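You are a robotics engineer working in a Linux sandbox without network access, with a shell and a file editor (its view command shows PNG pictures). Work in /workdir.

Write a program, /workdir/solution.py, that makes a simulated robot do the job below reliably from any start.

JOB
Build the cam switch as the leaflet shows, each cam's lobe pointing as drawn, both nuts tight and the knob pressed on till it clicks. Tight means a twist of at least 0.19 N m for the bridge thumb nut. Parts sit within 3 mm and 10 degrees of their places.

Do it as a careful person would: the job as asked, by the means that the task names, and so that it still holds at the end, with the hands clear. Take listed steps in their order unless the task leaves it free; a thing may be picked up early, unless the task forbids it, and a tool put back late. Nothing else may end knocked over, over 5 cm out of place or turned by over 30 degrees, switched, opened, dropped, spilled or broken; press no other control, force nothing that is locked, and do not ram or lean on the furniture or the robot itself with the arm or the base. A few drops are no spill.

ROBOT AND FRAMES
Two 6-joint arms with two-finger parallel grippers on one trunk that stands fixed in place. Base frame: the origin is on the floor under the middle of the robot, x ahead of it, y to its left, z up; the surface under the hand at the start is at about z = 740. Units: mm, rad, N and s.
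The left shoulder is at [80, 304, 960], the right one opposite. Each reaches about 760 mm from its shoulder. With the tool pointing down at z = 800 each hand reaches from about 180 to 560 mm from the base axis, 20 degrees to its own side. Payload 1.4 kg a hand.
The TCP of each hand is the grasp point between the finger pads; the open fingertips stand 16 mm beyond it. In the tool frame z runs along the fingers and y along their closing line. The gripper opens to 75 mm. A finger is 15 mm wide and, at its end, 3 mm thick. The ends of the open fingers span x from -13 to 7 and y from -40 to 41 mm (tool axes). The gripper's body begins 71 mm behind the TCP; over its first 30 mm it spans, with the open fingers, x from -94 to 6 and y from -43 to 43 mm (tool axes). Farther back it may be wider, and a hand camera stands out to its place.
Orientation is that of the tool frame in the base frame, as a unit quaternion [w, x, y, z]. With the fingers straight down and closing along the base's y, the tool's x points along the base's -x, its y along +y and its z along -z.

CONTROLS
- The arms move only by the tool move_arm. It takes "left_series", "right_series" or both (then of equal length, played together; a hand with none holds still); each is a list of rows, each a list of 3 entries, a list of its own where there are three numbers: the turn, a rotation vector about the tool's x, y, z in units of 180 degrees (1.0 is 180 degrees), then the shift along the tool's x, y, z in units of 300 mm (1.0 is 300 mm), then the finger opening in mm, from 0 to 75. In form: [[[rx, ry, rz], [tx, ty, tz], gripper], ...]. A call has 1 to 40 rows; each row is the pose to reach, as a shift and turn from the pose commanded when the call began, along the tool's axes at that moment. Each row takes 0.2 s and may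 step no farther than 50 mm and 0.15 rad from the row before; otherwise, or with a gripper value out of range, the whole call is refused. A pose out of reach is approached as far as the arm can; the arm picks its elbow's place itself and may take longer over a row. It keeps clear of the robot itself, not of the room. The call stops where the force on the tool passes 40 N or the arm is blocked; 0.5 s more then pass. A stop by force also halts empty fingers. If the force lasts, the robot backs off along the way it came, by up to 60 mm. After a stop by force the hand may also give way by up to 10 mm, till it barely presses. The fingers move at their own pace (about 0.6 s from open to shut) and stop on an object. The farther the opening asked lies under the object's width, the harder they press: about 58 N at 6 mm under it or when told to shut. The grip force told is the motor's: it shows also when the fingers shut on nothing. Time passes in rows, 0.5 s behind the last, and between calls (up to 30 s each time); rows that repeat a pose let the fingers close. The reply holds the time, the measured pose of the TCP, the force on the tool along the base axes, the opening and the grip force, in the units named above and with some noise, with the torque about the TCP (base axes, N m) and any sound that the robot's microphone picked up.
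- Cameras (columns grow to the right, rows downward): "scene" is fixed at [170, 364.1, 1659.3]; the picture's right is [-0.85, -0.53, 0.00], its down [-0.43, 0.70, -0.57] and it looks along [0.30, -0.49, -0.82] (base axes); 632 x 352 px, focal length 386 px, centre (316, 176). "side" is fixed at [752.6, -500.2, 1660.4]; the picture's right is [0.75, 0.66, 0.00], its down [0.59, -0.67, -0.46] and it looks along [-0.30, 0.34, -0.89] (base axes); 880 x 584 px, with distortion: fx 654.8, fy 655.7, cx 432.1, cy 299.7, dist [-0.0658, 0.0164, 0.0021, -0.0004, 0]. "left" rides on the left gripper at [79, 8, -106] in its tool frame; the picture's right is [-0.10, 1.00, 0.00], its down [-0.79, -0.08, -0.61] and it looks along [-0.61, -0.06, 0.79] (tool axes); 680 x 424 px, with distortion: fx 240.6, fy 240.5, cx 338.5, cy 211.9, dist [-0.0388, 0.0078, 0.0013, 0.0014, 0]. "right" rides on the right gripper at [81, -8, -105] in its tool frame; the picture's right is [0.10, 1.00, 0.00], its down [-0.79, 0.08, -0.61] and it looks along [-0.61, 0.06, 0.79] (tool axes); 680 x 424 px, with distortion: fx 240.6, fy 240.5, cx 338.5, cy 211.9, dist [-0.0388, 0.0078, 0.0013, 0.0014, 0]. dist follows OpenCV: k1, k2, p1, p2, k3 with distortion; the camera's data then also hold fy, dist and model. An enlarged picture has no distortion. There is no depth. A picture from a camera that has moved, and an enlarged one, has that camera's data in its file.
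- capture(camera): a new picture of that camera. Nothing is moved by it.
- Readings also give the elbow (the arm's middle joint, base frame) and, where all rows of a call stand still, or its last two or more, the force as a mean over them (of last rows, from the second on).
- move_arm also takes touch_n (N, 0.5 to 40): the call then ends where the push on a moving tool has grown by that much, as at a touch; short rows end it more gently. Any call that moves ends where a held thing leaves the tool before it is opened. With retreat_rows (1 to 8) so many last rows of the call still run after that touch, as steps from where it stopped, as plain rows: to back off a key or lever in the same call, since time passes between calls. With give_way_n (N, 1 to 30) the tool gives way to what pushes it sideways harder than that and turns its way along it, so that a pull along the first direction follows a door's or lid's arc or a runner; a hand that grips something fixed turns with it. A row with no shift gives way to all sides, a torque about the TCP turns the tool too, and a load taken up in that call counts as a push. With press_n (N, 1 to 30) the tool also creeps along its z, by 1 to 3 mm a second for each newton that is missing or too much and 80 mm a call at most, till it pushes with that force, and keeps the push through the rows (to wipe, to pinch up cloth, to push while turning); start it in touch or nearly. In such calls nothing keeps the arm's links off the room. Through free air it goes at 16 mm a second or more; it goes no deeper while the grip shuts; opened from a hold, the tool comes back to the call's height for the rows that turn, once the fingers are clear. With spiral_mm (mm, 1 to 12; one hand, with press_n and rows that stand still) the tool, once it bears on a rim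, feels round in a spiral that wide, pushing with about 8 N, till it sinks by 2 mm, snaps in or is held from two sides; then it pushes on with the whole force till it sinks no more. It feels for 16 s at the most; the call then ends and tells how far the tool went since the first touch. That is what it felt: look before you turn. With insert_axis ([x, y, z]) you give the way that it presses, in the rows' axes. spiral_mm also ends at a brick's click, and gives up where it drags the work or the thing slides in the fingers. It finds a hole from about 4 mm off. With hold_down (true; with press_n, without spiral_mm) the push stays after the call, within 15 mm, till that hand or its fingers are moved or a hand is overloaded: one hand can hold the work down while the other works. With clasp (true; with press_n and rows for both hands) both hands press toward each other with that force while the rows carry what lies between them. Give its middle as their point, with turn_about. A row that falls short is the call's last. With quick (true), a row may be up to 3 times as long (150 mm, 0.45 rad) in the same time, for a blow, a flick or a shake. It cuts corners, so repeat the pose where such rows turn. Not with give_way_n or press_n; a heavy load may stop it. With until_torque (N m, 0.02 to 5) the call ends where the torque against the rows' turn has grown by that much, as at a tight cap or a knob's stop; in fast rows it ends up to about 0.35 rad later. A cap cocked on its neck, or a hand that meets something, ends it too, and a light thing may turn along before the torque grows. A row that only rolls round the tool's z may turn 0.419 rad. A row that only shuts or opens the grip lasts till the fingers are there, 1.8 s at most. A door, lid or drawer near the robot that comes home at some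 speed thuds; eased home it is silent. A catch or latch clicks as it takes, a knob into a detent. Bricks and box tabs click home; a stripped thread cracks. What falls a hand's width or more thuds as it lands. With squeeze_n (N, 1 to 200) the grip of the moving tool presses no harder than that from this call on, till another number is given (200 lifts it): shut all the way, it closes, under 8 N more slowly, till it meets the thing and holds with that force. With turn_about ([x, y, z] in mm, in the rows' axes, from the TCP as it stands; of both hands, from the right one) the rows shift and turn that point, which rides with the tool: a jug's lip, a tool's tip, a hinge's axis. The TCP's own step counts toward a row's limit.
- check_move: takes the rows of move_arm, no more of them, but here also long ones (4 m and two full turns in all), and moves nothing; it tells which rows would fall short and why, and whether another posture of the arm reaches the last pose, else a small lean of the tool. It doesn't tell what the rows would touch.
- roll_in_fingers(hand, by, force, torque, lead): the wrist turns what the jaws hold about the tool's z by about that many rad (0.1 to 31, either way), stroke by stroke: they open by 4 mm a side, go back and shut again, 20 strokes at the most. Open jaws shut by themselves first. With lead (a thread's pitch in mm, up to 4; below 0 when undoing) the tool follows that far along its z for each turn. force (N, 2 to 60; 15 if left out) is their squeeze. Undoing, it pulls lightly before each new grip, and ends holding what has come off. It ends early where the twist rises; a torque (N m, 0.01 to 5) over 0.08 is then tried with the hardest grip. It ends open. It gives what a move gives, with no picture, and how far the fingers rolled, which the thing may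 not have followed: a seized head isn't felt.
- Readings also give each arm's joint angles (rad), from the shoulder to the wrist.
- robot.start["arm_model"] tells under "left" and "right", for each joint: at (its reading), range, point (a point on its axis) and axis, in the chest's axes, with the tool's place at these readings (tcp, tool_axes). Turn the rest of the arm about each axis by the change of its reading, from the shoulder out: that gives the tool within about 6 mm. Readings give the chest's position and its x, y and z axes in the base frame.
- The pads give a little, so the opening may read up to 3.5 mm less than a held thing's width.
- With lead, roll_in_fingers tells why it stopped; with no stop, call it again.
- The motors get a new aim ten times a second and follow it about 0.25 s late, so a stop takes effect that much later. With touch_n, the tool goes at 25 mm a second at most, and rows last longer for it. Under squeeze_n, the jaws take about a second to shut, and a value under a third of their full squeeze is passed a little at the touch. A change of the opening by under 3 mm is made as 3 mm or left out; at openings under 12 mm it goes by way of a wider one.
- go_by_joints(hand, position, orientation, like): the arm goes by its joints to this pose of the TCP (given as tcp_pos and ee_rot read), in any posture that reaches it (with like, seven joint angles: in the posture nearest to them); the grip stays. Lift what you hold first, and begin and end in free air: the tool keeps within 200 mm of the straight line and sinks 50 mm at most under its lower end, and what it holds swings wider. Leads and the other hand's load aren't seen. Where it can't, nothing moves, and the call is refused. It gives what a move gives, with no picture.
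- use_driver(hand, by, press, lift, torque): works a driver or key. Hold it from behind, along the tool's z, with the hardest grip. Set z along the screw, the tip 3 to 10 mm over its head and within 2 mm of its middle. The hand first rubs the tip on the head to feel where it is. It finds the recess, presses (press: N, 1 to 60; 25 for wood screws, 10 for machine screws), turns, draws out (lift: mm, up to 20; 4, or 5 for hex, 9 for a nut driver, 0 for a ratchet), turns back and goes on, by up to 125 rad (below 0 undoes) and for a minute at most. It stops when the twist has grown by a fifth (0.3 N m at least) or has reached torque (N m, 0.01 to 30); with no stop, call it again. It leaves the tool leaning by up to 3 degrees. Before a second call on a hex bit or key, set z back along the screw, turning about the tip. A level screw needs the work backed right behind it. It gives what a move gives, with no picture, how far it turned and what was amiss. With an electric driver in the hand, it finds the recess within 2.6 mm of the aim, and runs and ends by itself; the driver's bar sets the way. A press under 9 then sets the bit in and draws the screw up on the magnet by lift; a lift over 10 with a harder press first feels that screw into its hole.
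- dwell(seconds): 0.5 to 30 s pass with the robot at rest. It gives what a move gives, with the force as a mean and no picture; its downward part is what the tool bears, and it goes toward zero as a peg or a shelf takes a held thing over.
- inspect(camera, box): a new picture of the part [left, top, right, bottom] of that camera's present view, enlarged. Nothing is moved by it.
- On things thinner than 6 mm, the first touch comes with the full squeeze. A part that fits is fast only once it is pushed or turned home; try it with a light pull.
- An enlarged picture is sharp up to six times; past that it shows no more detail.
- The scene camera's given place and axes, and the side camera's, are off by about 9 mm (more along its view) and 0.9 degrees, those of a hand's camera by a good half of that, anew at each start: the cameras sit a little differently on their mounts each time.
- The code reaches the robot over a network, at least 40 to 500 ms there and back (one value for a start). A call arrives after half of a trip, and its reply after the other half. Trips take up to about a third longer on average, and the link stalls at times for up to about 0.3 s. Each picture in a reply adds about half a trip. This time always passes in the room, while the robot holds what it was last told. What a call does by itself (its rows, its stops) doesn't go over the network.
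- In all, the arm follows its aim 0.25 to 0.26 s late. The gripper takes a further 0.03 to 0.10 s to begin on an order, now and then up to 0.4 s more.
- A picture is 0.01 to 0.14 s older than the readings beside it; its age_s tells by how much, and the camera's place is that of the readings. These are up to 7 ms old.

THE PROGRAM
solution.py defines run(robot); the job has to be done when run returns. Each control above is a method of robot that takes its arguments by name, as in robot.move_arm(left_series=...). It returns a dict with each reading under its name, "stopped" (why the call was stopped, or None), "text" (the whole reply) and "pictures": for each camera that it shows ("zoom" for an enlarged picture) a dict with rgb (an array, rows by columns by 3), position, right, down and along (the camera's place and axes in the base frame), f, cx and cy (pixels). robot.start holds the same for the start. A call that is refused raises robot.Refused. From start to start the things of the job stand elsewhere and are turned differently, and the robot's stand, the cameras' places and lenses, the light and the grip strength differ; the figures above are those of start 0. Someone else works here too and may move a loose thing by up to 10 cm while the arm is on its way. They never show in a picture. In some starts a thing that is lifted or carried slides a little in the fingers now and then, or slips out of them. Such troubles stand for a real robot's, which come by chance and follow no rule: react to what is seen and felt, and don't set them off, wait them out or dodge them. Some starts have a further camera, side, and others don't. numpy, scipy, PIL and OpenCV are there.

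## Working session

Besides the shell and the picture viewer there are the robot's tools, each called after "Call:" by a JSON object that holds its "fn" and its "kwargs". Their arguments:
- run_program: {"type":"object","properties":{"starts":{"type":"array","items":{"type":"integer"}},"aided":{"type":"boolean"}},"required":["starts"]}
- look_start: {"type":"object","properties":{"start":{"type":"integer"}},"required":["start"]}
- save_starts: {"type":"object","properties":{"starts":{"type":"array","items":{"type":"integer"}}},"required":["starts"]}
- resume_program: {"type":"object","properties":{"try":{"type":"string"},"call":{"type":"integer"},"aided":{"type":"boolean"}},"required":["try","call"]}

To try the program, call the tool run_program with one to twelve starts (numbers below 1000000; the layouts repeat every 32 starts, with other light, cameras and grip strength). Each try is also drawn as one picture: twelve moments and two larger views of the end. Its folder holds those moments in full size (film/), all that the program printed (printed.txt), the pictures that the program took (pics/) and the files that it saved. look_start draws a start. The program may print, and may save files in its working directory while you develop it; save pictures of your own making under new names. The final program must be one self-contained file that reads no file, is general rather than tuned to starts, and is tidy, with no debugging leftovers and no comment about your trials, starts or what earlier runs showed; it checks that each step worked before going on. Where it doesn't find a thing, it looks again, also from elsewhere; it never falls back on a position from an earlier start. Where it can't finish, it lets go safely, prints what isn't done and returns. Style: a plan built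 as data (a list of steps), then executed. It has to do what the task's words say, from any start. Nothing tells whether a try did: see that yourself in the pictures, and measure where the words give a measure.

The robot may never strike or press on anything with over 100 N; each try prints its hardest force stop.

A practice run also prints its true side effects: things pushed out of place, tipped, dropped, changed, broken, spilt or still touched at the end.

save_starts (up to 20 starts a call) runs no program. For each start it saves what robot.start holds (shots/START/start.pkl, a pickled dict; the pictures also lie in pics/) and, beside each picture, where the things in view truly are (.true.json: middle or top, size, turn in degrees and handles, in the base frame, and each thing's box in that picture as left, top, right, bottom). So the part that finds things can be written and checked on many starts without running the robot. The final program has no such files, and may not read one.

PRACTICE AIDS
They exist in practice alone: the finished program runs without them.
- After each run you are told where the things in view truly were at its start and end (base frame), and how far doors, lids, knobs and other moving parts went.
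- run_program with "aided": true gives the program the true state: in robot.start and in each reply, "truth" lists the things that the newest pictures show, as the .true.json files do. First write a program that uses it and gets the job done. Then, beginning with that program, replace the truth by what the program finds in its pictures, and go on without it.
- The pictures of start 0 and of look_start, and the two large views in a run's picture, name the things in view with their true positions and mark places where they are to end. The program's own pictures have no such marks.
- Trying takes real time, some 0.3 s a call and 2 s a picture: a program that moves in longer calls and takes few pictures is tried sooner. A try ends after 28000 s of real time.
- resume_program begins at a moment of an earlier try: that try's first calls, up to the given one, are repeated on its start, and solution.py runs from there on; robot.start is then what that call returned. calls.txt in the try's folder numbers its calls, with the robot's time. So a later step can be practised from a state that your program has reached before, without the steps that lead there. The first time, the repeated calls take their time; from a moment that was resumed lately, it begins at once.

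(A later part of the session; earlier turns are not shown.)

```bash
cd /workdir; cat src/10_geom.py src/20_vision.py
```

```text
"""Builds the cam switch with the two hand cameras as its only eyes.

Parts are found by fitting their edges, taken with a grip that also suits their seat (by way of
a rest on the table where no such grip is in reach), measured in the hand and steered onto their
posts by sight. Lengths are in mm; poses are 4 x 4 matrices; angles are in rad unless a name or
a helper (rx, ry, rz) says degrees.
"""
from dataclasses import dataclass
from functools import cache, cached_property
from itertools import combinations, product

import cv2
import numpy as np
from scipy import ndimage
from scipy.optimize import least_squares
from scipy.spatial import ConvexHull
from scipy.spatial.transform import Rotation

TABLE = 740.0
UP = np.array([0.0, 0.0, 1.0])
norm = np.linalg.norm


class Trouble(Exception):
    """Something did not go as planned; the step may be tried again."""


# ---------------------------------------------------------------- poses

def turn(vector):
    return cv2.Rodrigues(np.asarray(vector, float))[0]


def turn_of(R):
    return Rotation.from_matrix(R[:3, :3]).as_rotvec()


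def spin(axis, angle):
    """Turns about the x, y or z axis (0, 1, 2), one for each angle."""
    R = np.zeros(np.shape(angle) + (3, 3))
    i, j = (axis + 1) % 3, (axis + 2) % 3
    R[..., axis, axis] = 1
    R[..., i, i] = R[..., j, j] = np.cos(angle)
    R[..., j, i] = np.sin(angle)
    R[..., i, j] = -np.sin(angle)
    return R


def rx(degrees):
    return spin(0, np.radians(degrees))


def ry(degrees):
    return spin(1, np.radians(degrees))


def rz(degrees):
    return spin(2, np.radians(degrees))


def pose(p=(0, 0, 0), R=np.eye(3)):
    T = np.zeros(np.broadcast_shapes(np.shape(p)[:-1], np.shape(R)[:-2]) + (4, 4))
    T[..., :3, :3], T[..., :3, 3], T[..., 3, 3] = R, p, 1
    return T


def inv(T):
    return np.linalg.inv(T)


def at(T, points):
    return np.asarray(points, float) @ T[:3, :3].T + T[:3, 3]


def shifted(T, by):
    return pose(T[..., :3, 3] + by, T[..., :3, :3])


def about(point, R):
    """The motion that turns by R about a point."""
    return pose(point - R @ point, R)


def blend(A, B, share):
    return pose(A[:3, 3] + share * (B[:3, 3] - A[:3, 3]), A[:3, :3] @ turn(share * turn_of(inv(A) @ B)))


def unit(v):
    return v / max(norm(v), 1e-9)


def degrees_between(a, b):
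    return np.degrees(np.arccos(np.clip(unit(a) @ unit(b), -1, 1)))


def lean(tools):
    """Degrees by which the fingers are off straight down."""
    return np.degrees(np.arccos(np.clip(-tools[..., 2, 2], -1, 1)))


def heading(v):
    return np.degrees(np.arctan2(v[1], v[0]))


def wrapped(degrees):
    return (degrees + 180) % 360 - 180


def pointing(yaw, tilt):
    """Tool axes with a level closing line; the fingers point down and by tilt toward yaw."""
    return rz(yaw) @ ry(180 - tilt)


# ---------------------------------------------------------------- seeing

GOOD_FIT = 0.5
DIRECTIONS = 8  # edge directions told apart in the coarse search


def ring(radius, count, centre=(0, 0), start=0):
    angle = np.radians(start + np.arange(count) * 360 / count)
    return centre + radius * np.c_[np.cos(angle), np.sin(angle)]


def rect(length, width, centre=(0, 0)):
    return np.array([[-1, -1], [1, -1], [1, 1], [-1, 1]]) * [length / 2, width / 2] + centre


def level(outline, z):
    return np.c_[outline, np.full(len(outline), z)]


class Shape:
    """Weighted edge points to look for, and convex solids that hide things or stand in the way."""

    def __init__(self):
        self.edge = np.zeros((0, 7))  # place, direction, weight
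        self.cones = []
        self.planes = np.zeros((0, 4))
        self.first = []
        self.pieces = []
        self.corners = np.zeros((0, 3))

    def line(self, a, b, weight, count):
        if weight:
            self.edge = np.vstack([self.edge, self.dots(a, b, weight, count)])

    @staticmethod
    def dots(a, b, weight, count):
        a, b = np.array(a, float), np.array(b, float)
        share = 0.05 + 0.9 * (np.arange(count) + 0.5) / count
        return np.c_[a + np.outer(share, b - a), np.tile([*unit(b - a), weight], (count, 1))]

    def circle(self, centre, z, radius, weight, count, span=(0, 360)):
        angle = np.radians(span[0] + (np.arange(count) + 0.5) / count * (span[1] - span[0]))
        c, s = np.cos(angle), np.sin(angle)
        self.edge = np.vstack([self.edge, np.c_[level(centre + radius * np.c_[c, s], z), -s, c, 0 * s, weight + 0 * s]])

    def outline(self, corners, weight, count):
        for a, b in zip(corners, np.roll(corners, 1, 0)):
            self.line(a, b, weight, count)

    def solid(self, *corners):
        corners = np.vstack(corners)
        self.first.append(len(self.planes))
        self.planes = np.vstack([self.planes, np.unique(ConvexHull(corners).equations.round(4), axis=0)])
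        self.pieces.append(corners)
        self.corners = np.vstack(self.pieces)

    def prism(self, foot, top, weights, counts):
        """Weights are for the top, side and foot edges; counts for the level and the side edges."""
        self.solid(foot, top)
        self.outline(top, weights[0], counts[0])
        self.outline(foot, weights[2], counts[0])
        for a, b in zip(foot, top):
            self.line(a, b, weights[1], counts[1])

    def cone(self, centre, z0, r0, z1, r1, weight=0, count=0):
        self.solid(level(ring(r0, 16, centre), z0), level(ring(r1, 16, centre), z1))
        if weight:
            self.cones.append((np.array(centre), z0, r0, z1, r1, weight, count))

    def add(self, other, T, weight):
        """Takes in an upright shape at pose T, its edges weighted anew."""
        for corners in other.pieces:
            self.solid(at(T, corners))
        place, way, weights = np.split(other.edge, [3, 6], 1)
        self.edge = np.vstack([self.edge, np.c_[at(T, place), way @ T[:3, :3].T, weight * weights]])

    def edges(self, eye):
        """The fixed edges and the outlines of the round faces as seen from the eye."""
        edges = [self.edge]
        for centre, z0, r0, z1, r1, weight, count in self.cones:
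            toward = eye[:2] - centre
            cosine = (r0 + (r1 - r0) * (eye[2] - z0) / (z1 - z0)) / max(norm(toward), 1e-6)
            for side in (-1, 1) if abs(cosine) < 1 else ():
                angle = np.arctan2(toward[1], toward[0]) + side * np.arccos(cosine)
                out = np.array([np.cos(angle), np.sin(angle)])
                edges.append(self.dots([*centre + r0 * out, z0], [*centre + r1 * out, z1], weight, count))
        return np.vstack(edges)

    def crossings(self, starts, ways, margin):
        """Where lines enter and leave each solid, grown by a margin."""
        rate = np.atleast_2d(ways) @ self.planes[:, :3].T
        rate[np.abs(rate) < 1e-9] = 1e-9
        cross = (margin - starts @ self.planes[:, :3].T - self.planes[:, 3]) / rate
        return (np.maximum.reduceat(np.where(rate < 0, cross, -np.inf), self.first, axis=1),
                np.minimum.reduceat(np.where(rate > 0, cross, np.inf), self.first, axis=1))

    def hides(self, eye, points, margin):
        enter, leave = self.crossings(eye, points - eye, margin)
        return ((enter < leave) & (enter < 1) & (leave > 0)).any(1)

    def samples(self, shares, cell):
        """Points on the solids, at most one in a cell of that size, the highest first."""
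        points = np.array([a + share * (b - a) for corners in self.pieces for a, b in combinations(corners, 2)
                           for share in np.linspace(0, 1, shares)])
        points = np.vstack([self.corners, points])
        points = points[np.argsort(-points[:, 2], kind="stable")]
        return points[np.unique(np.floor(points / cell), axis=0, return_index=True)[1]]


class View:
    """An undistorted picture and the pose of the camera that took it."""

    def __init__(self, picture, camera):
        self.camera, self.f = camera, picture["f"]
        self.centre = np.array([picture["cx"], picture["cy"]]) - 0.5
        self.rgb = picture["rgb"]
        self.image = cv2.GaussianBlur(self.rgb.astype(np.float32), (0, 0), 0.8)
        self.size = np.array(self.rgb.shape[1::-1])

    def project(self, local):
        return local[..., :2] / np.maximum(local[..., 2:], 1e-3) * self.f + self.centre

    def pixel(self, points):
        return self.project(at(inv(self.camera), points))

    def ray(self, pixel):
        return unit(self.camera[:3, :3] @ [*(pixel - self.centre) / self.f, 1])

    def inside(self, pixels, border=3):
        return ((pixels > border) & (pixels < self.size - 1 - border)).all(-1)

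    def visible(self, shape, T, screens=()):
        """Edge points in sight, their weights, pixels and normals. Screens are (shape, pose) pairs."""
        M = inv(self.camera) @ T
        eye = inv(M)[:3, 3]
        edge = shape.edges(eye)
        local = at(M, edge[:, :3])
        edge = edge[(local[:, 2] > 20) & self.inside(self.project(local))]
        if shape.first:
            edge = edge[~shape.hides(eye, edge[:, :3], -0.15)]
        for screen, S in screens:
            edge = edge[~screen.hides(at(inv(S), self.camera[:3, 3]), at(inv(S) @ T, edge[:, :3]), 0.7)]
        local = at(M, edge[:, :3])
        pixels = self.project(local)
        along = self.project(local + 0.1 * edge[:, 3:6] @ M[:3, :3].T) - pixels
        length = norm(along, axis=1)
        keep = length > 0.012 * self.f / local[:, 2]
        normals = along[keep, ::-1] / length[keep, None] * [-1, 1]
        return edge[keep, :3], edge[keep, 6], pixels[keep], normals

    def edges_near(self, pixels, normals, reach):
        """The three strongest edges along each normal: their offsets and how sure they are."""
        steps = np.arange(-reach - 2, reach + 3)
        profile = 0
        for aside in (-1.5, 0, 1.5):
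            grid = (pixels + aside * normals[:, ::-1] * [1, -1])[:, None] + steps[:, None] * normals[:, None]
            profile = profile + cv2.remap(self.image, grid.astype(np.float32), None, cv2.INTER_LINEAR,
                                          borderMode=cv2.BORDER_REPLICATE) / 3
        slope = np.sqrt(((profile[:, 2:] - profile[:, :-2]) ** 2).mean(2)) / 2
        a, b, c = slope[:, :-2], slope[:, 1:-1], slope[:, 2:]
        strength = np.where((b > a) & (b >= c), b, 0)
        offset = steps[2:-2] + 0.5 * (a - c) / np.minimum(a - 2 * b + c, -1e-6) * (strength > 0)
        best = np.argsort(-strength, axis=1)[:, :3]
        strength = np.take_along_axis(strength, best, 1)
        sure = strength ** 2 / (strength ** 2 + 1.5 ** 2) * np.sqrt(strength / (strength[:, :1] + 1e-6))
        return np.take_along_axis(offset, best, 1), sure

    def edge_maps(self, shrink):
        """For each direction, how much more edge there is at a pixel than round it."""
        image = 16 * np.sqrt(cv2.resize(self.image, None, fx=1 / shrink, fy=1 / shrink, interpolation=cv2.INTER_AREA) + 4)
        gx, gy = cv2.Sobel(image, -1, 1, 0) / 8, cv2.Sobel(image, -1, 0, 1) / 8
        a, b = (gx * gx - gy * gy).mean(2), 2 * (gx * gy).mean(2)
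        strength, angle = np.hypot(a, b), np.arctan2(b, a)
        maps = []
        for k in range(DIRECTIONS):
            edge = strength / (strength + 1.5 ** 2) * np.maximum(np.cos(angle - 2 * np.pi * k / DIRECTIONS), 0) ** 2
            edge = (edge + cv2.dilate(edge, np.ones((3, 3), np.uint8))) / 2
            maps.append(edge - 0.6 * cv2.blur(edge, (13, 13)))
        return np.array(maps, np.float32)


def search(shape, guesses, view, radius, shrink=2, screens=()):
    """Slides each guessed pose over the picture by up to radius pixels; gives them back best first."""
    r = int(radius / shrink)
    maps = np.pad(view.edge_maps(shrink), ((0, 0), (r + 1, r + 1), (r + 1, r + 1)))
    found = []
    for T in guesses:
        _, weights, pixels, normals = view.visible(shape, T, screens)
        if len(weights) < 12:
            continue
        bins = np.round(np.arctan2(normals[:, 1], normals[:, 0]) / np.pi * DIRECTIONS).astype(int) % DIRECTIONS
        votes = np.zeros((2 * r + 1, 2 * r + 1), np.float32)
        for k, (x, y), weight in zip(bins, ((pixels + 0.5) / shrink).astype(int) + 1, weights.astype(np.float32)):
            votes += weight * maps[k, y:y + 2 * r + 1, x:x + 2 * r + 1]
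        y, x = np.unravel_index(votes.argmax(), votes.shape)
        was, now = view.ray(pixels.mean(0)), view.ray(pixels.mean(0) + np.array([x - r, y - r]) * shrink)
        found.append((votes[y, x] / (weights.sum() + 10), about(view.camera[:3, 3], turn(np.cross(was, now))) @ T))
    return [T for _, T in sorted(found, key=lambda item: -item[0])]


def best_of(shape, guesses, view, radius, shrink, screens, count):
    fits = [fit([(shape, view)], T, (12, 6, 3, 3), screens) for T in search(shape, guesses, view, radius, shrink, screens)[:count]]
    return max(fits, key=lambda found: found[1], default=(guesses[0], 0))


def track(shape, views, T, radius, screens, turns=(np.eye(3),), spread=None):
    """Finds a thing again within so many mm of a pose, or of that pose turned about its origin."""
    pixels = radius * views[0].f / norm(T[:3, 3] - views[0].camera[:3, 3])
    guesses = search(shape, [T @ pose(R=R) for R in turns], views[0], pixels, 3, screens)[:3]
    fits = [fit([(shape, view) for view in views], guess, (12, 6, 3, 3), screens, spread) for guess in [T, *guesses]]
    return max(fits, key=lambda found: found[1])


def fit(sights, T, reaches=(12, 6, 3), screens=(), spread=None):
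    """Pulls a pose onto the edges in (shape, view) pairs. Gives the pose and the share of edges met.

    With spread (mm and degrees along and about the shape's axes) the first guess counts as a measurement."""
    guess, score = T, 0
    trust = np.zeros(6) if spread is None else 1 / (np.array(spread) * np.r_[1, 1, 1, np.radians([1, 1, 1])]) ** 2
    for reach in reaches:
        matches = []
        for shape, view in sights:
            points, weights, pixels, normals = view.visible(shape, T, screens)
            if len(points) > 2:
                offsets, sure = view.edges_near(pixels, normals, reach)
                matches.append((view, points, weights, normals, (pixels * normals).sum(1)[:, None] + offsets, sure))
        if not matches:
            return T, 0
        for sigma in np.maximum(reach * np.array([0.6, 0.4, 0.28, 0.2, 0.2]), 0.6):
            back = inv(T) @ guess
            H, g, met, total = np.diag(trust), trust * np.r_[back[:3, 3], turn_of(back)], 0, 5
            for view, points, weights, normals, targets, sure in matches:
                M = inv(view.camera) @ T
                local = at(M, points)
                miss = targets - (view.project(local) * normals).sum(1)[:, None]
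                pull = sure / (1 + (miss / sigma) ** 2) ** 2
                pick = np.arange(len(miss)), pull.argmax(1)
                slide = np.c_[normals, -(normals * local[:, :2]).sum(1) / local[:, 2]] * view.f / local[:, 2:] @ M[:3, :3]
                J = np.c_[slide, np.cross(points, slide)]
                w = pull[pick] * weights / sigma ** 2
                H, g = H + J.T @ (J * w[:, None]), g + J.T @ (w * miss[pick])
                met, total = met + weights @ (sure[pick] * np.exp(-miss[pick] ** 2 / 2)), total + weights.sum()
            step = np.linalg.solve(H + np.diag([0.02] * 3 + [30] * 3), g)
            T, score = T @ pose(step[:3], turn(step[3:])), met / total
    return T, score
```

```bash
cd /workdir; cat src/25_shapes.py src/27_kinds.py src/30_chain.py
```

```text
# ---------------------------------------------------------------- shapes
# The base's frame lies on the table under the plate's middle, x toward the shaft. Each part's
# frame lies in its underside, z up when it is seated.

PLATE_TOP = 11.85
STUDS = [(-56, 0), (56, 0)]
SHAFT = (13, 0)
PIN_CENTRE = (-17, 0)
PIN_OFFSETS = np.array([(-5.15, -11.1), (5.15, 11.1)])
PIN_TIP, SHOULDER, SHAFT_TIP, STUD_TIP = 73.5, 75, 94, 95
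AXIS = (0, 0)


def base_shape():
    shape = Shape()
    plate = rect(142.9, 82.9)
    shape.prism(level(plate, 0), level(plate, PLATE_TOP), (0.3, 0.1, 0.1), (20, 2))
    for screw in rect(124, 64):
        shape.circle(screw, 12.55, 4, 1.5, 16)
        shape.circle(screw, 12.55, 1.9, 0.7, 10)
    for stud in STUDS:
        hexagon = ring(6.03, 6, stud, 30)
        shape.prism(level(hexagon, PLATE_TOP), level(hexagon, SHOULDER), (1, 0.6, 0.3), (2, 12))
        shape.cone(stud, SHOULDER, 2.9, STUD_TIP - 1.2, 2.9, 0.7, 6)
        shape.cone(stud, STUD_TIP - 1.2, 2.9, STUD_TIP, 2)
        shape.circle(stud, STUD_TIP, 2, 1, 12)
        shape.circle(stud, SHOULDER, 2.9, 0.3, 8)
    square = rect(10.03, 10.03, SHAFT)
    shape.prism(level(square, PLATE_TOP), level(square, 71), (1, 0.6, 0.3), (3, 12))
    shape.prism(level(square, 71), level(rect(5.9, 5.9, SHAFT), 74.9), (0.5, 1, 0), (2, 2))
    shape.cone(SHAFT, 74.9, 2.98, SHAFT_TIP - 1.5, 2.98, 1, 6)
    shape.cone(SHAFT, SHAFT_TIP - 1.5, 2.98, SHAFT_TIP, 2)
    shape.circle(SHAFT, SHAFT_TIP, 2, 1, 12)
    for pin in PIN_CENTRE + PIN_OFFSETS:
        shape.cone(pin, PLATE_TOP, 1.35, PIN_TIP - 1.3, 1.35, 1, 14)
        shape.cone(pin, PIN_TIP - 1.3, 1.35, PIN_TIP, 0.45, 0.5, 1)
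        shape.circle(pin, PIN_TIP, 0.45, 0.4, 6)
        shape.circle(pin, PLATE_TOP, 1.35, 0.3, 6)
    shape.outline([(x, -42.1, 6.2 + z) for x, z in rect(68.8, 6.2)], 0.6, 6)  # the label
    return shape


def barrier_shape():
    shape = Shape()
    shape.prism(level(rect(20, 34), 0), level(rect(20, 34), 5), (1, 0.5, 0.7), (10, 2))
    for hole, z in product(PIN_OFFSETS, (0, 5)):
        shape.circle(hole, z, 1.86, 1, 12)
    return shape


def switch_shape():
    shape = Shape()
    shape.prism(level(rect(15.8, 27.7), 0), level(rect(15.8, 27.7), 10.15), (1, 1, 0.7), (10, 4))
    for hole, z in product(PIN_OFFSETS, (0, 10.15)):
        shape.circle(hole, z, 1.88, 0.7, 12)
    for y in (-9, 0, 9):  # terminals
        for aside, z in ((0.3, 7.4), (-0.3, 7.4), (0, 2.1)):
            shape.line((-8.3, y + aside, z), (-15, y + aside, z), 0.7, 4)
        shape.line((-15, y, 2.1), (-15, y, 7.4), 0.7, 2)
    for z in (4.1, 7.25):  # lever
        shape.line((8.65, -12, z), (11.54, 12, z), 0.5, 10)
    shape.line((11.54, 12, 4.1), (11.54, 12, 7.25), 0.5, 2)
    return shape


def cam_shape():
    shape = Shape()
    shape.cone(AXIS, 0, 15, 12.1, 15, 1, 5)
    shape.cone(AXIS, 12.1, 10.05, 14.93, 10.05, 0.5, 1)
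    shape.circle(AXIS, 0, 15.01, 0.8, 32, (35, 325))
    shape.circle(AXIS, 12.1, 14.8, 1, 32, (35, 325))
    shape.circle(AXIS, 12.1, 10.05, 0.3, 16)
    shape.circle(AXIS, 14.93, 10.05, 0.7, 24)
    lobe = [(12.7, -8.35), (20.11, -4.62), (22.19, -2.07), (22.19, 2.07), (20.11, 4.62), (12.7, 8.35)]
    foot, top = level(lobe, 0), level(lobe, 12.1)
    shape.solid(foot, top)
    for k, count in enumerate((5, 2, 2, 2, 5)):
        shape.line(foot[k], foot[k + 1], 1, count)
        shape.line(top[k], top[k + 1], 1.3, count)
        shape.line(foot[k], top[k], 0.3 * (k > 0), 3)
    for z in (0, 14.93):
        shape.outline(level(rect(10.71, 10.71), z), 1.3, 6)
    return shape


def bridge_shape():
    shape = Shape()
    shape.prism(level(rect(135.7, 29.7), 0), level(rect(135.7, 29.7), 7.7), (1, 0.5, 0.6), (18, 2))
    for hole, z in product(STUDS + [SHAFT], (0, 7.7)):
        shape.circle(hole, z, 3.6, 1.2, 12)
    return shape


def nut_shape():
    shape = Shape()
    shape.cone(AXIS, 0, 7.6, 5.4, 7.6, 1, 3)
    shape.cone(AXIS, 5.4, 12.55, 14.2, 12.55, 1, 5)
    shape.cone(AXIS, 14.2, 12.55, 14.83, 11.92)
    for z, radius, weight, count in ((0, 7.61, 1, 20), (5.4, 7.61, 0.3, 16), (5.4, 12.55, 1, 32), (14.2, 12.56, 0.6, 32),
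                                     (14.83, 11.92, 0.8, 32), (0, 3.84, 1, 12), (14.83, 3.84, 1, 12)):
        shape.circle(AXIS, z, radius, weight, count)
    return shape


def knob_shape():
    shape = Shape()
    shape.cone(AXIS, 0, 11.55, 0.7, 12.05)
    shape.cone(AXIS, 0.7, 12.25, 12.45, 12.25, 1, 8)
    shape.cone(AXIS, 12.45, 12.05, 16, 11, 1, 2)
    for z, radius, weight, count in ((0, 11.55, 1, 32), (0.7, 12.15, 0.5, 32), (12.45, 12.15, 0.7, 32), (16, 11, 1, 32),
                                     (0, 3.3, 1, 12)):
        shape.circle(AXIS, z, radius, weight, count)
    return shape


@cache
def gripper_shape(opening, with_camera=False):
    """Fingers and body in the tool frame; the edges are those that the hand's camera sees."""
    shape = Shape()
    sections = [(16, -5, 3), (-11.4, -31.5, 7.1), (-36, -55, 17), (-52, -94, 23), (-71, -94, 30)]  # z, back, thickness
    for side in (-1, 1):
        def on(x, depth, z):
            return x, side * (opening / 2 + depth), z
        for pair in zip(sections, sections[1:]):
            shape.solid([on(x, depth, z) for z, back, thick in pair for x in (back, 7) for depth in (0, thick)])
        shape.line(on(7, 3.04, 13.5), on(7, 7.08, -9.44), 1, 12)
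        shape.line(on(7, 7.08, -11.44), on(7.42, 16.58, -35), 1, 12)
        shape.line(on(6.4, 0.5, 15.4), on(6.4, 2, 15.4), 2, 3)
        shape.line(on(3, 0.1, 14.56), on(-0.95, 0.1, 14.56), opening > 45, 6)
        shape.line(on(-4.95, 0.1, 14), on(-22, 0.1, -5), opening > 45, 12)
    shape.solid(level(rect(100, 86, (-44, 0)), -71), level(rect(100, 86, (-44, 0)), -170))
    if with_camera:
        shape.solid([(x, y, z) for x, z in ((6, -106), (72, -98), (98, -114), (90, -136), (6, -136)) for y in (-22, 22)])
    return shape


BASE = base_shape()


# ---------------------------------------------------------------- the kinds of parts

PAD = np.array([1.5, 0, 10.5])  # the middle of the pads' ends in the tool frame
ROLLS = np.arange(0, 360, 6)
ALONG_X, ALONG_Y, ALONG_Z = rz(90), rz(0), rx(90)  # frames whose y is a closing line
ROUND = rz(np.arange(0, 360, 15))


@dataclass(frozen=True, eq=False)
class Kind:
    name: str
    shape: Shape
    tone: tuple  # brightness, red against blue and green against both, as logarithms relative to the table's
    tolerance: tuple
    area: float  # as seen from above
    jaws: list  # (middle, closing line, width, half the height of the gripped faces, cost)
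    spins: np.ndarray  # poses in its own frame that look and serve alike
    faces: list  # (turn, degrees by which it may be off and still drop onto that face)

    @cached_property
    def middle(self):
        return (self.shape.corners.min(0) + self.shape.corners.max(0)) / 2

    @property
    def round(self):
        return len(self.spins) > 2

    @cached_property
    def radius(self):
        return norm(self.shape.corners - self.middle, axis=1).max()

    @cached_property
    def grips(self):
        """Tool poses in the part's frame, by jaw, side and roll."""
        return np.array([pose(middle) @ pose(R=line @ side @ ry(ROLLS)) @ pose(-PAD)
                         for middle, line, *_ in self.jaws for side in rz([0, 180])])

    @cached_property
    def jaw_data(self):
        """Width, half height and cost, in step with the grips."""
        return np.repeat([jaw[2:] for jaw in self.jaws], 2, axis=0).T[..., None]

    def like(self, T, other):
        """The pose T; that of a round part is spun to match the other."""
        M = inv(T) @ other
        return T @ pose(R=spin(2, np.arctan2(M[1, 0] - M[0, 1], M[0, 0] + M[1, 1]))) if self.round else T

    def lowest(self, T):
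        return at(T, self.shape.corners)[:, 2].min()

    def foot(self, T):
        return np.r_[at(T, self.middle)[:2], self.lowest(T)]

    def lying(self, place, R):
        """The pose in which it is turned by R and stands on a place."""
        T = pose(place - R @ self.middle, R)
        return shifted(T, UP * (place[2] - self.lowest(T)))


def cam_kind(colour, tone, tolerance=(0.25, 0.3, 0.12)):
    jaws = [((3.6, 0, 6), ALONG_X, 37.2, 6, 0)] + [((0, 0, 6), rz(skew), 30, 6, abs(skew) / 200) for skew in (0, -25, 25)]
    return Kind(f"{colour} cam", cam_shape(), tone, tolerance, 900, jaws, pose(R=rz([0])), [(rx(0), 24), (rx(180), 12)])


DARK = (-0.65, 0.04, -0.03), (0.22, 0.12, 0.06)
TIPPED = [(rx(0), 24), (ry(90), 12), (ry(-90), 12), (rx(180), 24)]
BARRIER = Kind("barrier", barrier_shape(), (0.1, 0.8, -0.12), (0.25, 0.25, 0.08), 720,
               [((0, 0, 2.5), ALONG_Y, 34, 2.5, 0), ((0, 0, 2.5), ALONG_X, 20, 2.5, 0.1)], pose(R=rz([0, 180])),
               [(rx(0), 24), (rx(180), 24)])
SWITCH = Kind("switch", switch_shape(), *DARK, 600,
              [((0, 0, 5), ALONG_Y, 27.7, 5, 0), ((-2.5, 0, 5), ALONG_X, 25, 3, 4)] + [((0, 0, 5), rz(skew), 32, 5, 2.5) for skew in (-25, 25)], pose(R=rz([0])),
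              [(rx(0), 24), (rx(180), 24)])
RED_CAM = cam_kind("red", (-0.23, 1.0, -0.48))
YELLOW_CAM = cam_kind("yellow", (0, 1.32, 0.44))
BLUE_CAM = cam_kind("blue", (-0.21, -0.94, -0.12))
WHITE_CAM = cam_kind("white", (0.52, 0.09, -0.01), (0.08, 0.06, 0.04))
BRIDGE = Kind("bridge", bridge_shape(), (0.42, 0.04, -0.04), (0.13, 0.035, 0.04), 4000,
              [((x, 0, 3.85), ALONG_Y, 29.7, 3.85, cost) for x, cost in ((-12, 0), (-33, 0.6), (33, 0.6))]
              + [((0, 0, 3.85), rz(skew), 44, 3.85, 2.5) for skew in (-32, 32)],
              pose([(0, 0, 0), (0, 0, 7.7)], rx([0, 180])), [(rx(0), 12)])
NUT = Kind("thumb nut", nut_shape(), (0.05, 1.1, 0.3), (0.35, 0.35, 0.12), 560,
           [((0, 0, 10), ALONG_Y, 25, 4, 0), ((0, 0, 7.4), ALONG_Z, 14.8, 5, 0.5)], pose(R=ROUND),
           TIPPED + [(ry(47), 0), (ry(-47), 0)])
KNOB = Kind("knob", knob_shape(), *DARK, 600,
            [((0, 0, 9), ALONG_Y, 24.4, 3.5, 0), ((0, 0, 8), ALONG_Z, 16, 7, 0.5)], pose(R=ROUND), TIPPED)


# ---------------------------------------------------------------- arms

MOVING_JOINTS = [0, 1, 3, 4, 5, 6]
LEAST_ELBOW = np.radians(40)  # the readings stray far from the truth on a straighter arm


class Chain:
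    """Closed-form kinematics. The joints are swing, shoulder, elbow, pitch, yaw and roll."""

    def __init__(self, start, side):
        model = start["arm_model"][side]
        chest = pose(start["chest position"], np.array(start["chest axes"]).T)
        upright = np.array([0, 0, 0, 0, np.pi / 2, 0])
        motion, points = chest, []
        for joint, angle in zip(MOVING_JOINTS, upright):
            point, axis = np.array(model["point"][joint]), unit(np.array(model["axis"][joint]))
            points.append(at(motion, point))
            motion = motion @ about(point, turn(axis * (angle - model["at"][joint])))
        swing, shoulder, elbow, pitch, yaw, roll = points
        wrist = np.array([roll[0], swing[1], yaw[2]])
        self.foot = np.array([swing[0], swing[1], 0])
        self.shoulder = (shoulder - self.foot)[[0, 2]]
        self.links = np.array([norm(elbow - shoulder), norm(pitch - elbow), wrist[2] - pitch[2]])
        self.crook = np.arctan2(elbow[0] - pitch[0], pitch[2] - elbow[2])
        self.tool = at(motion, model["tcp"]) - wrist
        self.limit = np.abs(np.array(model["range"])[MOVING_JOINTS] - upright[:, None]).min(1)

    def forward(self, q):
        lean = np.cumsum(q[..., 1:4], -1) - [0, self.crook, 0]
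        out, up = self.shoulder[0] + np.sin(lean) @ self.links, self.shoulder[1] + np.cos(lean) @ self.links
        R = spin(2, q[..., 0]) @ spin(1, lean[..., 2]) @ spin(0, q[..., 4]) @ spin(2, q[..., 5])
        wrist = np.stack([out * np.cos(q[..., 0]), out * np.sin(q[..., 0]), up], -1)
        return pose(self.foot + wrist + R @ self.tool, R)

    def stretch(self, q):
        return self.links[0] * np.sin(q[1]) + self.links[1] * np.sin(q[1] + q[2] - self.crook)

    def joints(self, T):
        """The joint angles for poses; beyond reach the elbow comes out straight."""
        x, y, z = np.moveaxis(T[..., :3, 3] - T[..., :3, :3] @ self.tool - self.foot, -1, 0)
        swing = np.arctan2(y, x)
        R = spin(2, -swing) @ T[..., :3, :3]
        lean = np.arctan2(R[..., 0, 2], R[..., 2, 2]) % (2 * np.pi)
        upper, fore, hand = self.links
        out = np.hypot(x, y) - self.shoulder[0] - hand * np.sin(lean)
        up = z - self.shoulder[1] - hand * np.cos(lean)
        bend = np.arccos(np.clip((out ** 2 + up ** 2 - upper ** 2 - fore ** 2) / (2 * upper * fore), -1, 1))
        shoulder = np.arctan2(out, up) - np.arctan2(fore * np.sin(bend), upper + fore * np.cos(bend))
        elbow = bend + self.crook
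        return np.stack([swing, shoulder, elbow, lean - shoulder - elbow,
                         -np.arcsin(np.clip(R[..., 1, 2], -1, 1)), np.arctan2(R[..., 1, 0], R[..., 1, 1])], -1)

    def slack(self, q):
        """The least angle left to any joint's end."""
        room = self.limit - np.abs(q) - 0.09
        room[..., 2] = np.minimum(q[..., 2] - LEAST_ELBOW, 2.5 - q[..., 2])
        return room.min(-1)
```

```bash
cd /workdir; cat src/50_calib.py src/60_find.py src/70_grips.py
```

```text
# ---------------------------------------------------------------- learning the robot's errors

BASE_MIDDLE = np.array([0, 0, 45.0])
BASE_SPAN = np.vstack([level(rect(150, 90), 0), level(rect(124, 20), 100)])


def span(middle, reach):
    """The corners of a cube."""
    return middle + reach * np.array(list(product((-1, 1), repeat=3)))


def viewing(hand, point, yaw, tilt, distance, ahead=14):
    """The tool pose that has the point in sight, so many degrees clear of the fingertips.

    The tilt is raised as far as reach asks."""
    R = pointing(yaw, tilt + np.arange(0, 50, 3))
    sight = R @ ry(ahead) @ hand.mount[:3, 2]
    poses = pose(point - distance * sight - R @ hand.mount[:3, 3], R)
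    return poses[np.argmax(np.minimum(hand.slack(poses), 0.25))]


def learn_mount(hand):
    """Finds where the camera sits by looking at the fingers over the bare table."""
    for place in ([320, 280], [310, 200], [310, 370]):
        hand.travel(pose([place[0], hand.sign * place[1], 900], pointing(0, -10)))
        sights = []
        for opening in (70, 46, 20):
            hand.set_opening(opening)
            view = hand.look(at(hand.tool, [(7, y, z) for y in (-54, 54) for z in (-40, 34)]))
            view.camera = hand.mount
            sights.append((gripper_shape(hand.width), view))
        guesses = shifted(pose(), np.outer(np.arange(-12, 13, 3), hand.mount[:3, 2]))
        fits = [fit(sights, pose(at(T, [5, 0, 10]) - [5, 0, 10]), (10, 6, 3, 3), spread=[8] * 3 + [0.4] * 3)
                for T in search(sights[0][0], guesses, sights[0][1], 40, 1)[:3]]
        T, score = max(fits, key=lambda found: found[1])
        trace('mount', hand.side, T[:3, 3], np.degrees(turn_of(T)), [round(f[1], 2) for f in fits])
        if score > 0.45:
            hand.mount = inv(T) @ hand.mount
            return
    raise Trouble(f"the {hand.side} camera does not show its fingers clearly")


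def find_base(hand):
    """Tries every turn and place of the base in a wide picture. Gives the picture and the pose."""
    for y, yaw in ((0, -25), (120, -5), (-120, -40), (0, 0)):
        middle = np.array([510, hand.sign * y, TABLE])
        hand.travel(viewing(hand, middle + 30 * UP, hand.sign * yaw, 12, 400, 18))
        view = hand.look(middle + np.vstack([level(rect(230, 560), z) for z in (0, 100)]))
        guesses = [pose(middle + [0, aside, 0], R) for aside in range(-180, 181, 90) for R in rz(np.arange(0, 360, 8))]
        T, score = best_of(BASE, guesses, view, 70, 1, [hand.fingers()], 10)
        view = hand.look(at(T, BASE_SPAN * 1.3))
        guesses = [shifted(T @ pose(R=R), T[:3, 2] * z) for R in rz([-5, 0, 5, 175, 180, 185]) for z in (-15, 0, 15)]
        T, score = best_of(BASE, guesses, view, 50, 2, [hand.fingers()], 12)
        trace('find base', hand.side, T[:3, 3], heading(T[:3, 0]), score)
        if score > 0.55:
            return view, T
    raise Trouble(f"the {hand.side} camera does not find the base")


def calibrate(hands):
    """Looks at the base from several sides with each hand and learns how far the readings are off."""
    sightings = []
    for hand in hands:
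        learn_mount(hand)
        view, base = find_base(hand)
        sightings.append((hand, hand.q, inv(view.camera) @ base))
        learn_errors(hands, sightings, base)
        outward = heading(hand.base[:3, 3] - hand.chain.foot)
        for yaw, tilt, distance in ((-35, 10, 290), (0, 25, 270), (35, 10, 290), (0, 0, 270)):
            stand = viewing(hand, at(hand.base, BASE_MIDDLE), outward + yaw, tilt, distance)
            if hand.slack(stand) > 0.05:
                hand.travel(stand)
                view = hand.look(at(hand.base, BASE_SPAN * 1.15))
                base, score = track(BASE, [view], hand.base, 20, [hand.fingers()])
                trace('base view', score)
                if score > 0.4:
                    sightings.append((hand, hand.q, inv(view.camera) @ base))
                    learn_errors(hands, sightings, hand.base)
        hand.park()


def learn_errors(hands, sightings, base):
    """Fits the arms' errors and the base's place to sightings of (hand, joints, base in the camera's frame)."""
    def base_at(x):
        return pose([x[0], x[1], TABLE], rz(x[2]))

    def misses(x):
        errors = dict(zip(hands, x[3:].reshape(-1, 15) * scale))
        out = [x[3:]]
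        for hand, q, seen in sightings:
            M = inv(base_at(x)) @ hand.forward(q, errors[hand]) @ hand.mount @ seen
            out += [at(M, BASE_MIDDLE) - BASE_MIDDLE, np.degrees(turn_of(M)) / 0.25]
        return np.concatenate(out)

    scale = np.r_[np.radians([0.7, 0.01, 0.01, 3, 3, 4] + [0.7] * 6), 8, 8, 8]
    start = np.r_[base[:2, 3], heading(base[:, 0]), np.concatenate([hand.errors / scale for hand in hands])]
    best = least_squares(misses, start, loss="soft_l1", f_scale=2)
    for hand, errors in zip(hands, best.x[3:].reshape(-1, 15)):
        hand.errors, hand.base = errors * scale, base_at(best.x)
    trace('errors', np.abs(best.fun[30:]).reshape(-1, 6).max(1), best.x[:3])


# ---------------------------------------------------------------- finding parts

CELL = 2.0
BOARD, CLUTTER = 8.0, 28.0  # heights of the boards, and the most that a loose thing reaches, over the table
LEAFLET_SLOPE = 2.2


def tones_of(view):
    red, green, blue = np.moveaxis(np.log(view.image + 6), -1, 0)
    return np.dstack([(red + green + blue) / 3, red - blue, green - (red + blue) / 2])


def silhouette(view, shape, T, grow=1):
    mask = np.zeros(view.size[::-1], np.uint8)
    for corners in shape.pieces:
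        local = at(inv(view.camera) @ T, corners)
        if local[:, 2].min() > 5:
            cv2.fillConvexPoly(mask, cv2.convexHull(view.project(local).round().astype(np.int32)), 1)
    return cv2.dilate(mask, np.ones((2 * grow + 1,) * 2, np.uint8)) > 0


class Survey:
    """What a wide picture tells of a stretch of the table: where things are and how high they stand."""

    def __init__(self, view, screens, middle):
        self.view, self.origin = view, np.array([290, middle - 340])
        self.grid = self.origin + CELL * np.stack(np.mgrid[:245, :340], -1)
        self.hidden = np.any([silhouette(view, *screen, 3) for screen in screens], axis=0)
        tones = tones_of(view)
        self.table_tone = np.median(self.flat(tones, 0)[self.flat(~self.hidden, 0) > 0], axis=0)
        self.tones = tones - self.table_tone

    def flat(self, image, height):
        """The picture laid out on the grid as if all in it were at that height."""
        pixels = self.view.pixel(np.dstack([self.grid, np.full(self.grid.shape[:2], TABLE + height)]))
        return cv2.remap(image.astype(np.float32), pixels.astype(np.float32), None, cv2.INTER_LINEAR)

    def spots(self, kind):
        """Places that have the kind's colour over about its area, the likeliest first."""
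        alike = (norm((self.tones - kind.tone) / kind.tolerance, axis=-1) < 1.9) & ~self.hidden
        mask = ndimage.binary_fill_holes(ndimage.binary_closing(self.flat(alike, 13) > 0.5))
        mask = ndimage.binary_opening(mask, np.ones((4, 4)))
        (labels, count), depth = ndimage.label(mask), CELL * ndimage.distance_transform_edt(mask)
        spots = []
        for label in range(1, count + 1):
            cells = self.grid[labels == label]
            share, place = len(cells) * CELL ** 2 / kind.area, cells.mean(0)
            thin = np.log(8 / min(8, depth[labels == label].max()))
            if 0.12 < share < 6 and place[0] < 700:
                spots.append((max(abs(np.log(share)), 0.5) + 2 * thin + place[0] / 500, np.r_[place, TABLE + 13]))
        return [place for _, place in sorted(spots, key=lambda spot: spot[0])]

    def heights(self, without=None):
        """Heights over the table of the ground and of all that stands on it, leaving one (shape, pose) out."""
        bright, warm, green = np.moveaxis(cv2.blur(self.tones, (3, 3)), -1, 0)
        contrast = bright - cv2.medianBlur(np.uint8(np.clip(bright * 100 + 128, 0, 255)), 61) / 100 + 1.28
        bare = (np.abs(green) < 0.07) & (warm > -0.1) & (warm < 0.24) & (bright > -0.6) & (contrast > -0.33)
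        bare &= (contrast < 0.09) | ((warm > 0.1) & (bright < 0.38))
        unknown = self.hidden | (silhouette(self.view, *without, 3) if without else False)
        thing = ndimage.binary_closing(ndimage.binary_opening(~bare & ~unknown, np.ones((4, 4))), np.ones((7, 7)))
        bare &= ~ndimage.binary_dilation(thing, iterations=3)
        nearest = ndimage.distance_transform_edt(~bare | unknown, return_distances=False, return_indices=True)
        board = ndimage.binary_opening((warm > 0.075)[tuple(nearest)], np.ones((9, 9)))
        ground = BOARD * (self.flat(board, BOARD) > 0.5)
        top, standing = ground.copy(), np.ones(ground.shape, bool)
        for height in np.arange(4, CLUTTER + 1, 4):
            standing &= (height <= ground) | (self.flat(thing, height) > 0.5)
            top[standing] = np.maximum(top[standing], height)
        leaflet = ndimage.binary_closing((top > ground) & (self.grid[..., 0] > 660), np.ones((5, 5)))
        leaflet = ndimage.binary_opening(ndimage.binary_fill_holes(leaflet), np.ones((18, 18)))
        return ground, top + LEAFLET_SLOPE * CELL * np.cumsum(np.maximum.accumulate(leaflet, 0), 0)

    def cells(self, points):
        index = ((points[..., :2] - self.origin) / CELL).round().astype(int)
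        return tuple(np.moveaxis(np.clip(index, 0, np.array(self.grid.shape[:2]) - 1), -1, 0))

    def surroundings(self, kind, T):
        """Heights round a part, as a function of the offset from its foot."""
        ground, top = self.heights((kind.shape, T))
        eye, middle = self.view.camera[:3, 3], at(T, kind.middle)
        corners = at(T, kind.shape.corners)
        low = corners[corners[:, 2] < corners[:, 2].min() + 1]
        for support in (0, BOARD):
            place = eye + (middle - eye) * (TABLE + support - eye[2]) / (kind.lowest(T) - eye[2])
            if ground[self.cells(place + (low - middle) * 0.8)].mean() < 0.4 * BOARD:
                break
        top = ndimage.maximum_filter(top, 3) - support
        return lambda offsets: top[self.cells(place + offsets)]


def bare_table(offsets):
    return np.zeros(offsets.shape[:-1])


def has_colour(kind, view, T, table_tone):
    inner = at(T, kind.middle + 0.6 * (kind.shape.corners - kind.middle))
    pixels = view.pixel(inner)
    x, y = pixels[view.inside(pixels)].round().astype(int).T
    return len(x) > 3 and norm((np.median(tones_of(view)[y, x], 0) - table_tone - kind.tone) / kind.tolerance) < 3.5


def recognise(kind, view, place, radius, screens):
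    """Tries every way that the part may lie or lean near a place. Gives the best pose and its score."""
    scale = view.f / norm(place - view.camera[:3, 3])
    step = 4 if kind.radius > 40 else 12
    leans = [turn(np.radians(angle) * np.r_[way, 0]) for angle in ((10,) if kind.radius > 40 else (20, 38))
             for way in ring(1, 8)]
    yaws = rz(np.arange(0, 360, step))
    groups = [(0, yaws[:1] if kind.round else yaws), (0.02, leans if kind.round else [a @ b for a in leans for b in yaws])]
    groups += [(0.04, yaws @ face) for face, _ in kind.faces[1:]]
    found = []
    for doubt, turns in groups:
        guesses = [pose(place - R @ kind.middle, R) for R in turns]
        for T in search(kind.shape, guesses, view, radius * scale, max(2, round(scale / 1.7)), screens)[:4]:
            T, score = fit([(kind.shape, view)], T, (9, 5, 3, 3), screens, [30] * 3 + [12] * 3)
            found.append((T, score - doubt))
        if max([score for _, score in found], default=0) > 0.8:
            break
    return max(found, key=lambda item: item[1], default=(None, 0))


# ---------------------------------------------------------------- choosing grips
# Every choice has a cost that stands for its risk; what cannot be done costs inf.

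REST_SPOTS = [(345, y, TABLE) for y in (-170, 0, 170)]
REST_COST = 2.0
HOVER = 14.0
MOST_LEAN = 52
TIP_CORNERS = np.array([(7, 0, 16), (-5, 0, 16)]) - PAD
WOBBLES = np.array([about(PAD, R) for R in (rx(0), rx(8), rx(-8), rz(10), rz(-10))])
WOBBLE_COSTS = np.array([0, 0.7, 0.7, 0.7, 0.7])


@cache
def gripper_points(opening):
    return gripper_shape(opening, True).samples(5, 5)


@cache
def assembly(count):
    """The base with the parts of the first so many steps on it. They have some play, so their edges count less."""
    shape = base_shape()
    for step in PLAN[:count]:
        shape.add(step.kind.shape, step.seat, 0.2)
    return shape


@cache
def skyline(count):
    return assembly(count).samples(9, np.array([2.5, 2.5, 1e3]))


def reach_cost(hand, tools):
    cost = np.full(tools.shape[:-2], np.inf)
    upright = lean(tools) < MOST_LEAN
    slack = hand.slack(tools[upright])
    cost[upright] = np.where(slack > 0.02, np.maximum(0, 0.6 - 3 * slack), np.inf)
    return cost


def rise(tools, opening, floor):
    """How far tools have to rise to clear a floor; what lies farther from the tips keeps more distance."""
    local = gripper_points(round(opening))
    points = local @ tools[:, :3, :3].transpose(0, 2, 1) + tools[:, None, :3, 3]
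    return (floor(points) - points[..., 2] + 0.06 * (16 - local[:, 2])).max(1, initial=-np.inf)


def floor_round(hand, foot, surroundings):
    def floor(points):
        x, y, _ = np.moveaxis(np.abs(at(inv(hand.base), points)), -1, 0)
        base = TABLE + np.select([(x < 68) & (y < 28), (x < 75) & (y < 45)], [104, 16], -50)
        return np.maximum(foot[2] + surroundings(points - foot), base)
    return floor


def upward(tools):
    """The steepest way out of a grip: square to the closing line."""
    way = UP - tools[..., 2, 1, None] * tools[..., :3, 1]
    return way / np.maximum(norm(way, axis=-1, keepdims=True), 1e-6)


def grasps(hand, kind, T, tools, later, surroundings):
    """Rates tool poses, indexed [..., jaw, roll], for taking a part at pose T.

    Gives their costs, the poses raised clear of the floor, and the openings to come with."""
    floor = floor_round(hand, kind.foot(T), surroundings)
    width, half, cost = (np.broadcast_to(data, tools.shape[:-2]).copy() for data in kind.jaw_data)
    cost += later + reach_cost(hand, tools) + np.maximum(0, lean(tools) - 25) / 50 + 1.5 * tools[..., 2, 1] ** 2
    cost[cost > np.sort(cost, axis=None)[:1200][-1]] = np.inf
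    tools, openings = tools.copy(), width + 16
    for size in np.unique(width[np.isfinite(cost)]):
        some = np.isfinite(cost) & (width == size)
        way = upward(tools[some])
        shut, tight, roomy, wide = (rise(tools[some], size + 2 * gap, floor) / way[:, 2] for gap in (0, 4.5, 8, 12))
        lift = np.maximum(np.maximum(shut, tight) + 1, 0)
        overlap = half[some] - lift - (TIP_CORNERS @ tools[some][:, :3, :3].transpose(0, 2, 1) @ way[..., None]).min((1, 2))
        cost[some] += np.where(overlap > 2.5, 0.15 * np.maximum(0, 7 - overlap), np.inf)
        cost[some] += 0.6 * (roomy > lift) + 0.2 * (wide > lift) + 0.05 * np.maximum(0, lift - 4)
        openings[some] -= 7 * (roomy > lift)
        tools[some] = shifted(tools[some], way * (lift - np.clip(6.5 - overlap, 0, 2.5))[:, None])
    return cost, tools, openings


@cache
def rests_of(kind):
    """The poses in which a part may be set down on the table, and by how much it may lean there."""
    rests = [(kind.lying(np.array(spot, float), yaw @ face), play) for spot in REST_SPOTS
             for yaw in rz(np.arange(0, 360, 30)) for face, play in kind.faces if play]
    return tuple(np.array(column) for column in zip(*rests))


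@cache
def rest_costs(hand, kind):
    return np.array([grasps(hand, kind, T, T @ kind.grips, 0, bare_table)[0] for T in rests_of(kind)[0]])


def seatings(hand, number, grips, width):
    """Rates grips for seating a step's part. Gives costs and the heights to let go at, by spin and grip."""
    step = PLAN[number]
    tools = step.seat @ step.kind.spins[:, None] @ grips
    cost = reach_cost(hand, hand.base @ tools) + reach_cost(hand, hand.base @ shifted(tools, UP * (step.travel + 2 * HOVER)))
    cost += np.maximum(0, lean(tools) - 20) / 25
    for angle in step.turns:
        cost += reach_cost(hand, hand.base @ about(step.seat[:3, 3], rz(angle)) @ tools)
    cost[cost > np.sort(cost, axis=None)[:400][-1]] = np.inf
    some, drop = np.isfinite(cost), np.zeros(cost.shape)
    for opening in (width + 2.5, width + 13):
        shape, low = gripper_shape(round(opening * 2) / 2, True), []
        for T in inv(tools[some]):
            enter, leave = shape.crossings(at(T, skyline(number)), T[:3, 2], 0.8)
            low.append(-np.min(enter, where=enter < leave, initial=np.inf))
        around = rise(tools[some], opening, lambda p: np.where((np.abs(p[..., :2]) < [85, 55]).all(-1), PLATE_TOP, CLUTTER))
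        drop[some] = np.max([drop[some], low, around], axis=0)
    return np.where(drop <= step.most_drop, cost + drop / 20, np.inf), drop


class Route:
    """The cost that is left once a hand has a step's part in some grip, with rests on the table if need be."""

    def __init__(self, hands, number):
        self.number, self.kind = number, PLAN[number].kind
        kind, plays = self.kind, rests_of(self.kind)[1][:, None, None]
        seated = {hand: np.array([seatings(hand, number, grips, width)[0].min(0)
                                  for grips, (width,) in zip(kind.grips, kind.jaw_data[0])]) for hand in hands}
        release = {hand: np.min([np.where(abs(tip) <= plays, np.roll(rest_costs(hand, kind), tip // 6, -1) + abs(tip) / 40, np.inf)
                                 for tip in range(-24, 25, 6)], axis=0) for hand in hands}
        self.left = seated
        for _ in range(3):
            self.from_rest = REST_COST + np.min([(rest_costs(hand, kind) + self.left[hand]).min((1, 2)) for hand in hands], axis=0)
            self.left = {hand: np.minimum(seated[hand], (release[hand] + self.from_rest[:, None, None]).min(0)) for hand in hands}

    def grasp(self, hand, T, surroundings, near=None):
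        """The best way to take the part at pose T, as (cost, tool pose, opening); near is a tool pose to keep to."""
        tools = (T @ self.kind.spins)[:, None, None, None] @ self.kind.grips @ WOBBLES[:, None, None]
        later = self.left[hand] + WOBBLE_COSTS[:, None, None]
        if near is not None:
            later = later + 0.5 * np.arccos(np.clip(((tools[..., :3, :3] * near[:3, :3]).sum((-1, -2)) - 1) / 2, -1, 1))
        cost, tools, openings = grasps(hand, self.kind, T, tools, later, surroundings)
        best = np.unravel_index(cost.argmin(), cost.shape)
        return cost[best], tools[best], openings[best]

    def seating(self, hand):
        """The best way to seat the held part, as (cost, spin, height over the seat to let go at)."""
        cost, drop = seatings(hand, self.number, hand.grip[None], hand.width + 2)
        return cost.min(), self.kind.spins[cost.argmin()], drop.flat[cost.argmin()]

    def resting(self, hand, taken):
        """The best way to set the held part down, as (cost, tool pose, pose it will lie in), off the taken spots."""
        kind, options = self.kind, [(np.inf, None, None)]
        spun = kind.spins @ hand.grip
        grip = spun[np.argmax(np.abs(spun[:, 1, 1]))] if kind.round else hand.grip
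        for rest, play, later in zip(*rests_of(kind), self.from_rest):
            if np.isfinite(later) and all(norm(kind.foot(rest) - spot) > 30 for spot in taken):
                tools = rest @ grip @ pose(PAD) @ pose(R=ry(np.arange(-play, play + 1, 6))) @ pose(-PAD)
                parts = tools @ inv(grip)
                tips = np.degrees(np.arccos(np.clip((parts @ inv(rest))[:, 2, 2], -1, 1)))
                tools = shifted(tools, np.outer([TABLE - kind.lowest(T) for T in parts], UP))
                fall = np.maximum(rise(tools, hand.width + 12, floor_round(hand, kind.foot(rest), bare_table)), 0)
                cost = later + reach_cost(hand, tools) + tips / 40 + np.maximum(0, lean(tools) - 25) / 50
                cost += np.where(fall < 8, np.maximum(fall - 3, 0) / 5, np.inf)
                options.append((cost.min(), shifted(tools, np.outer(fall, UP))[cost.argmin()], rest))
        return min(options, key=lambda option: option[0])
```

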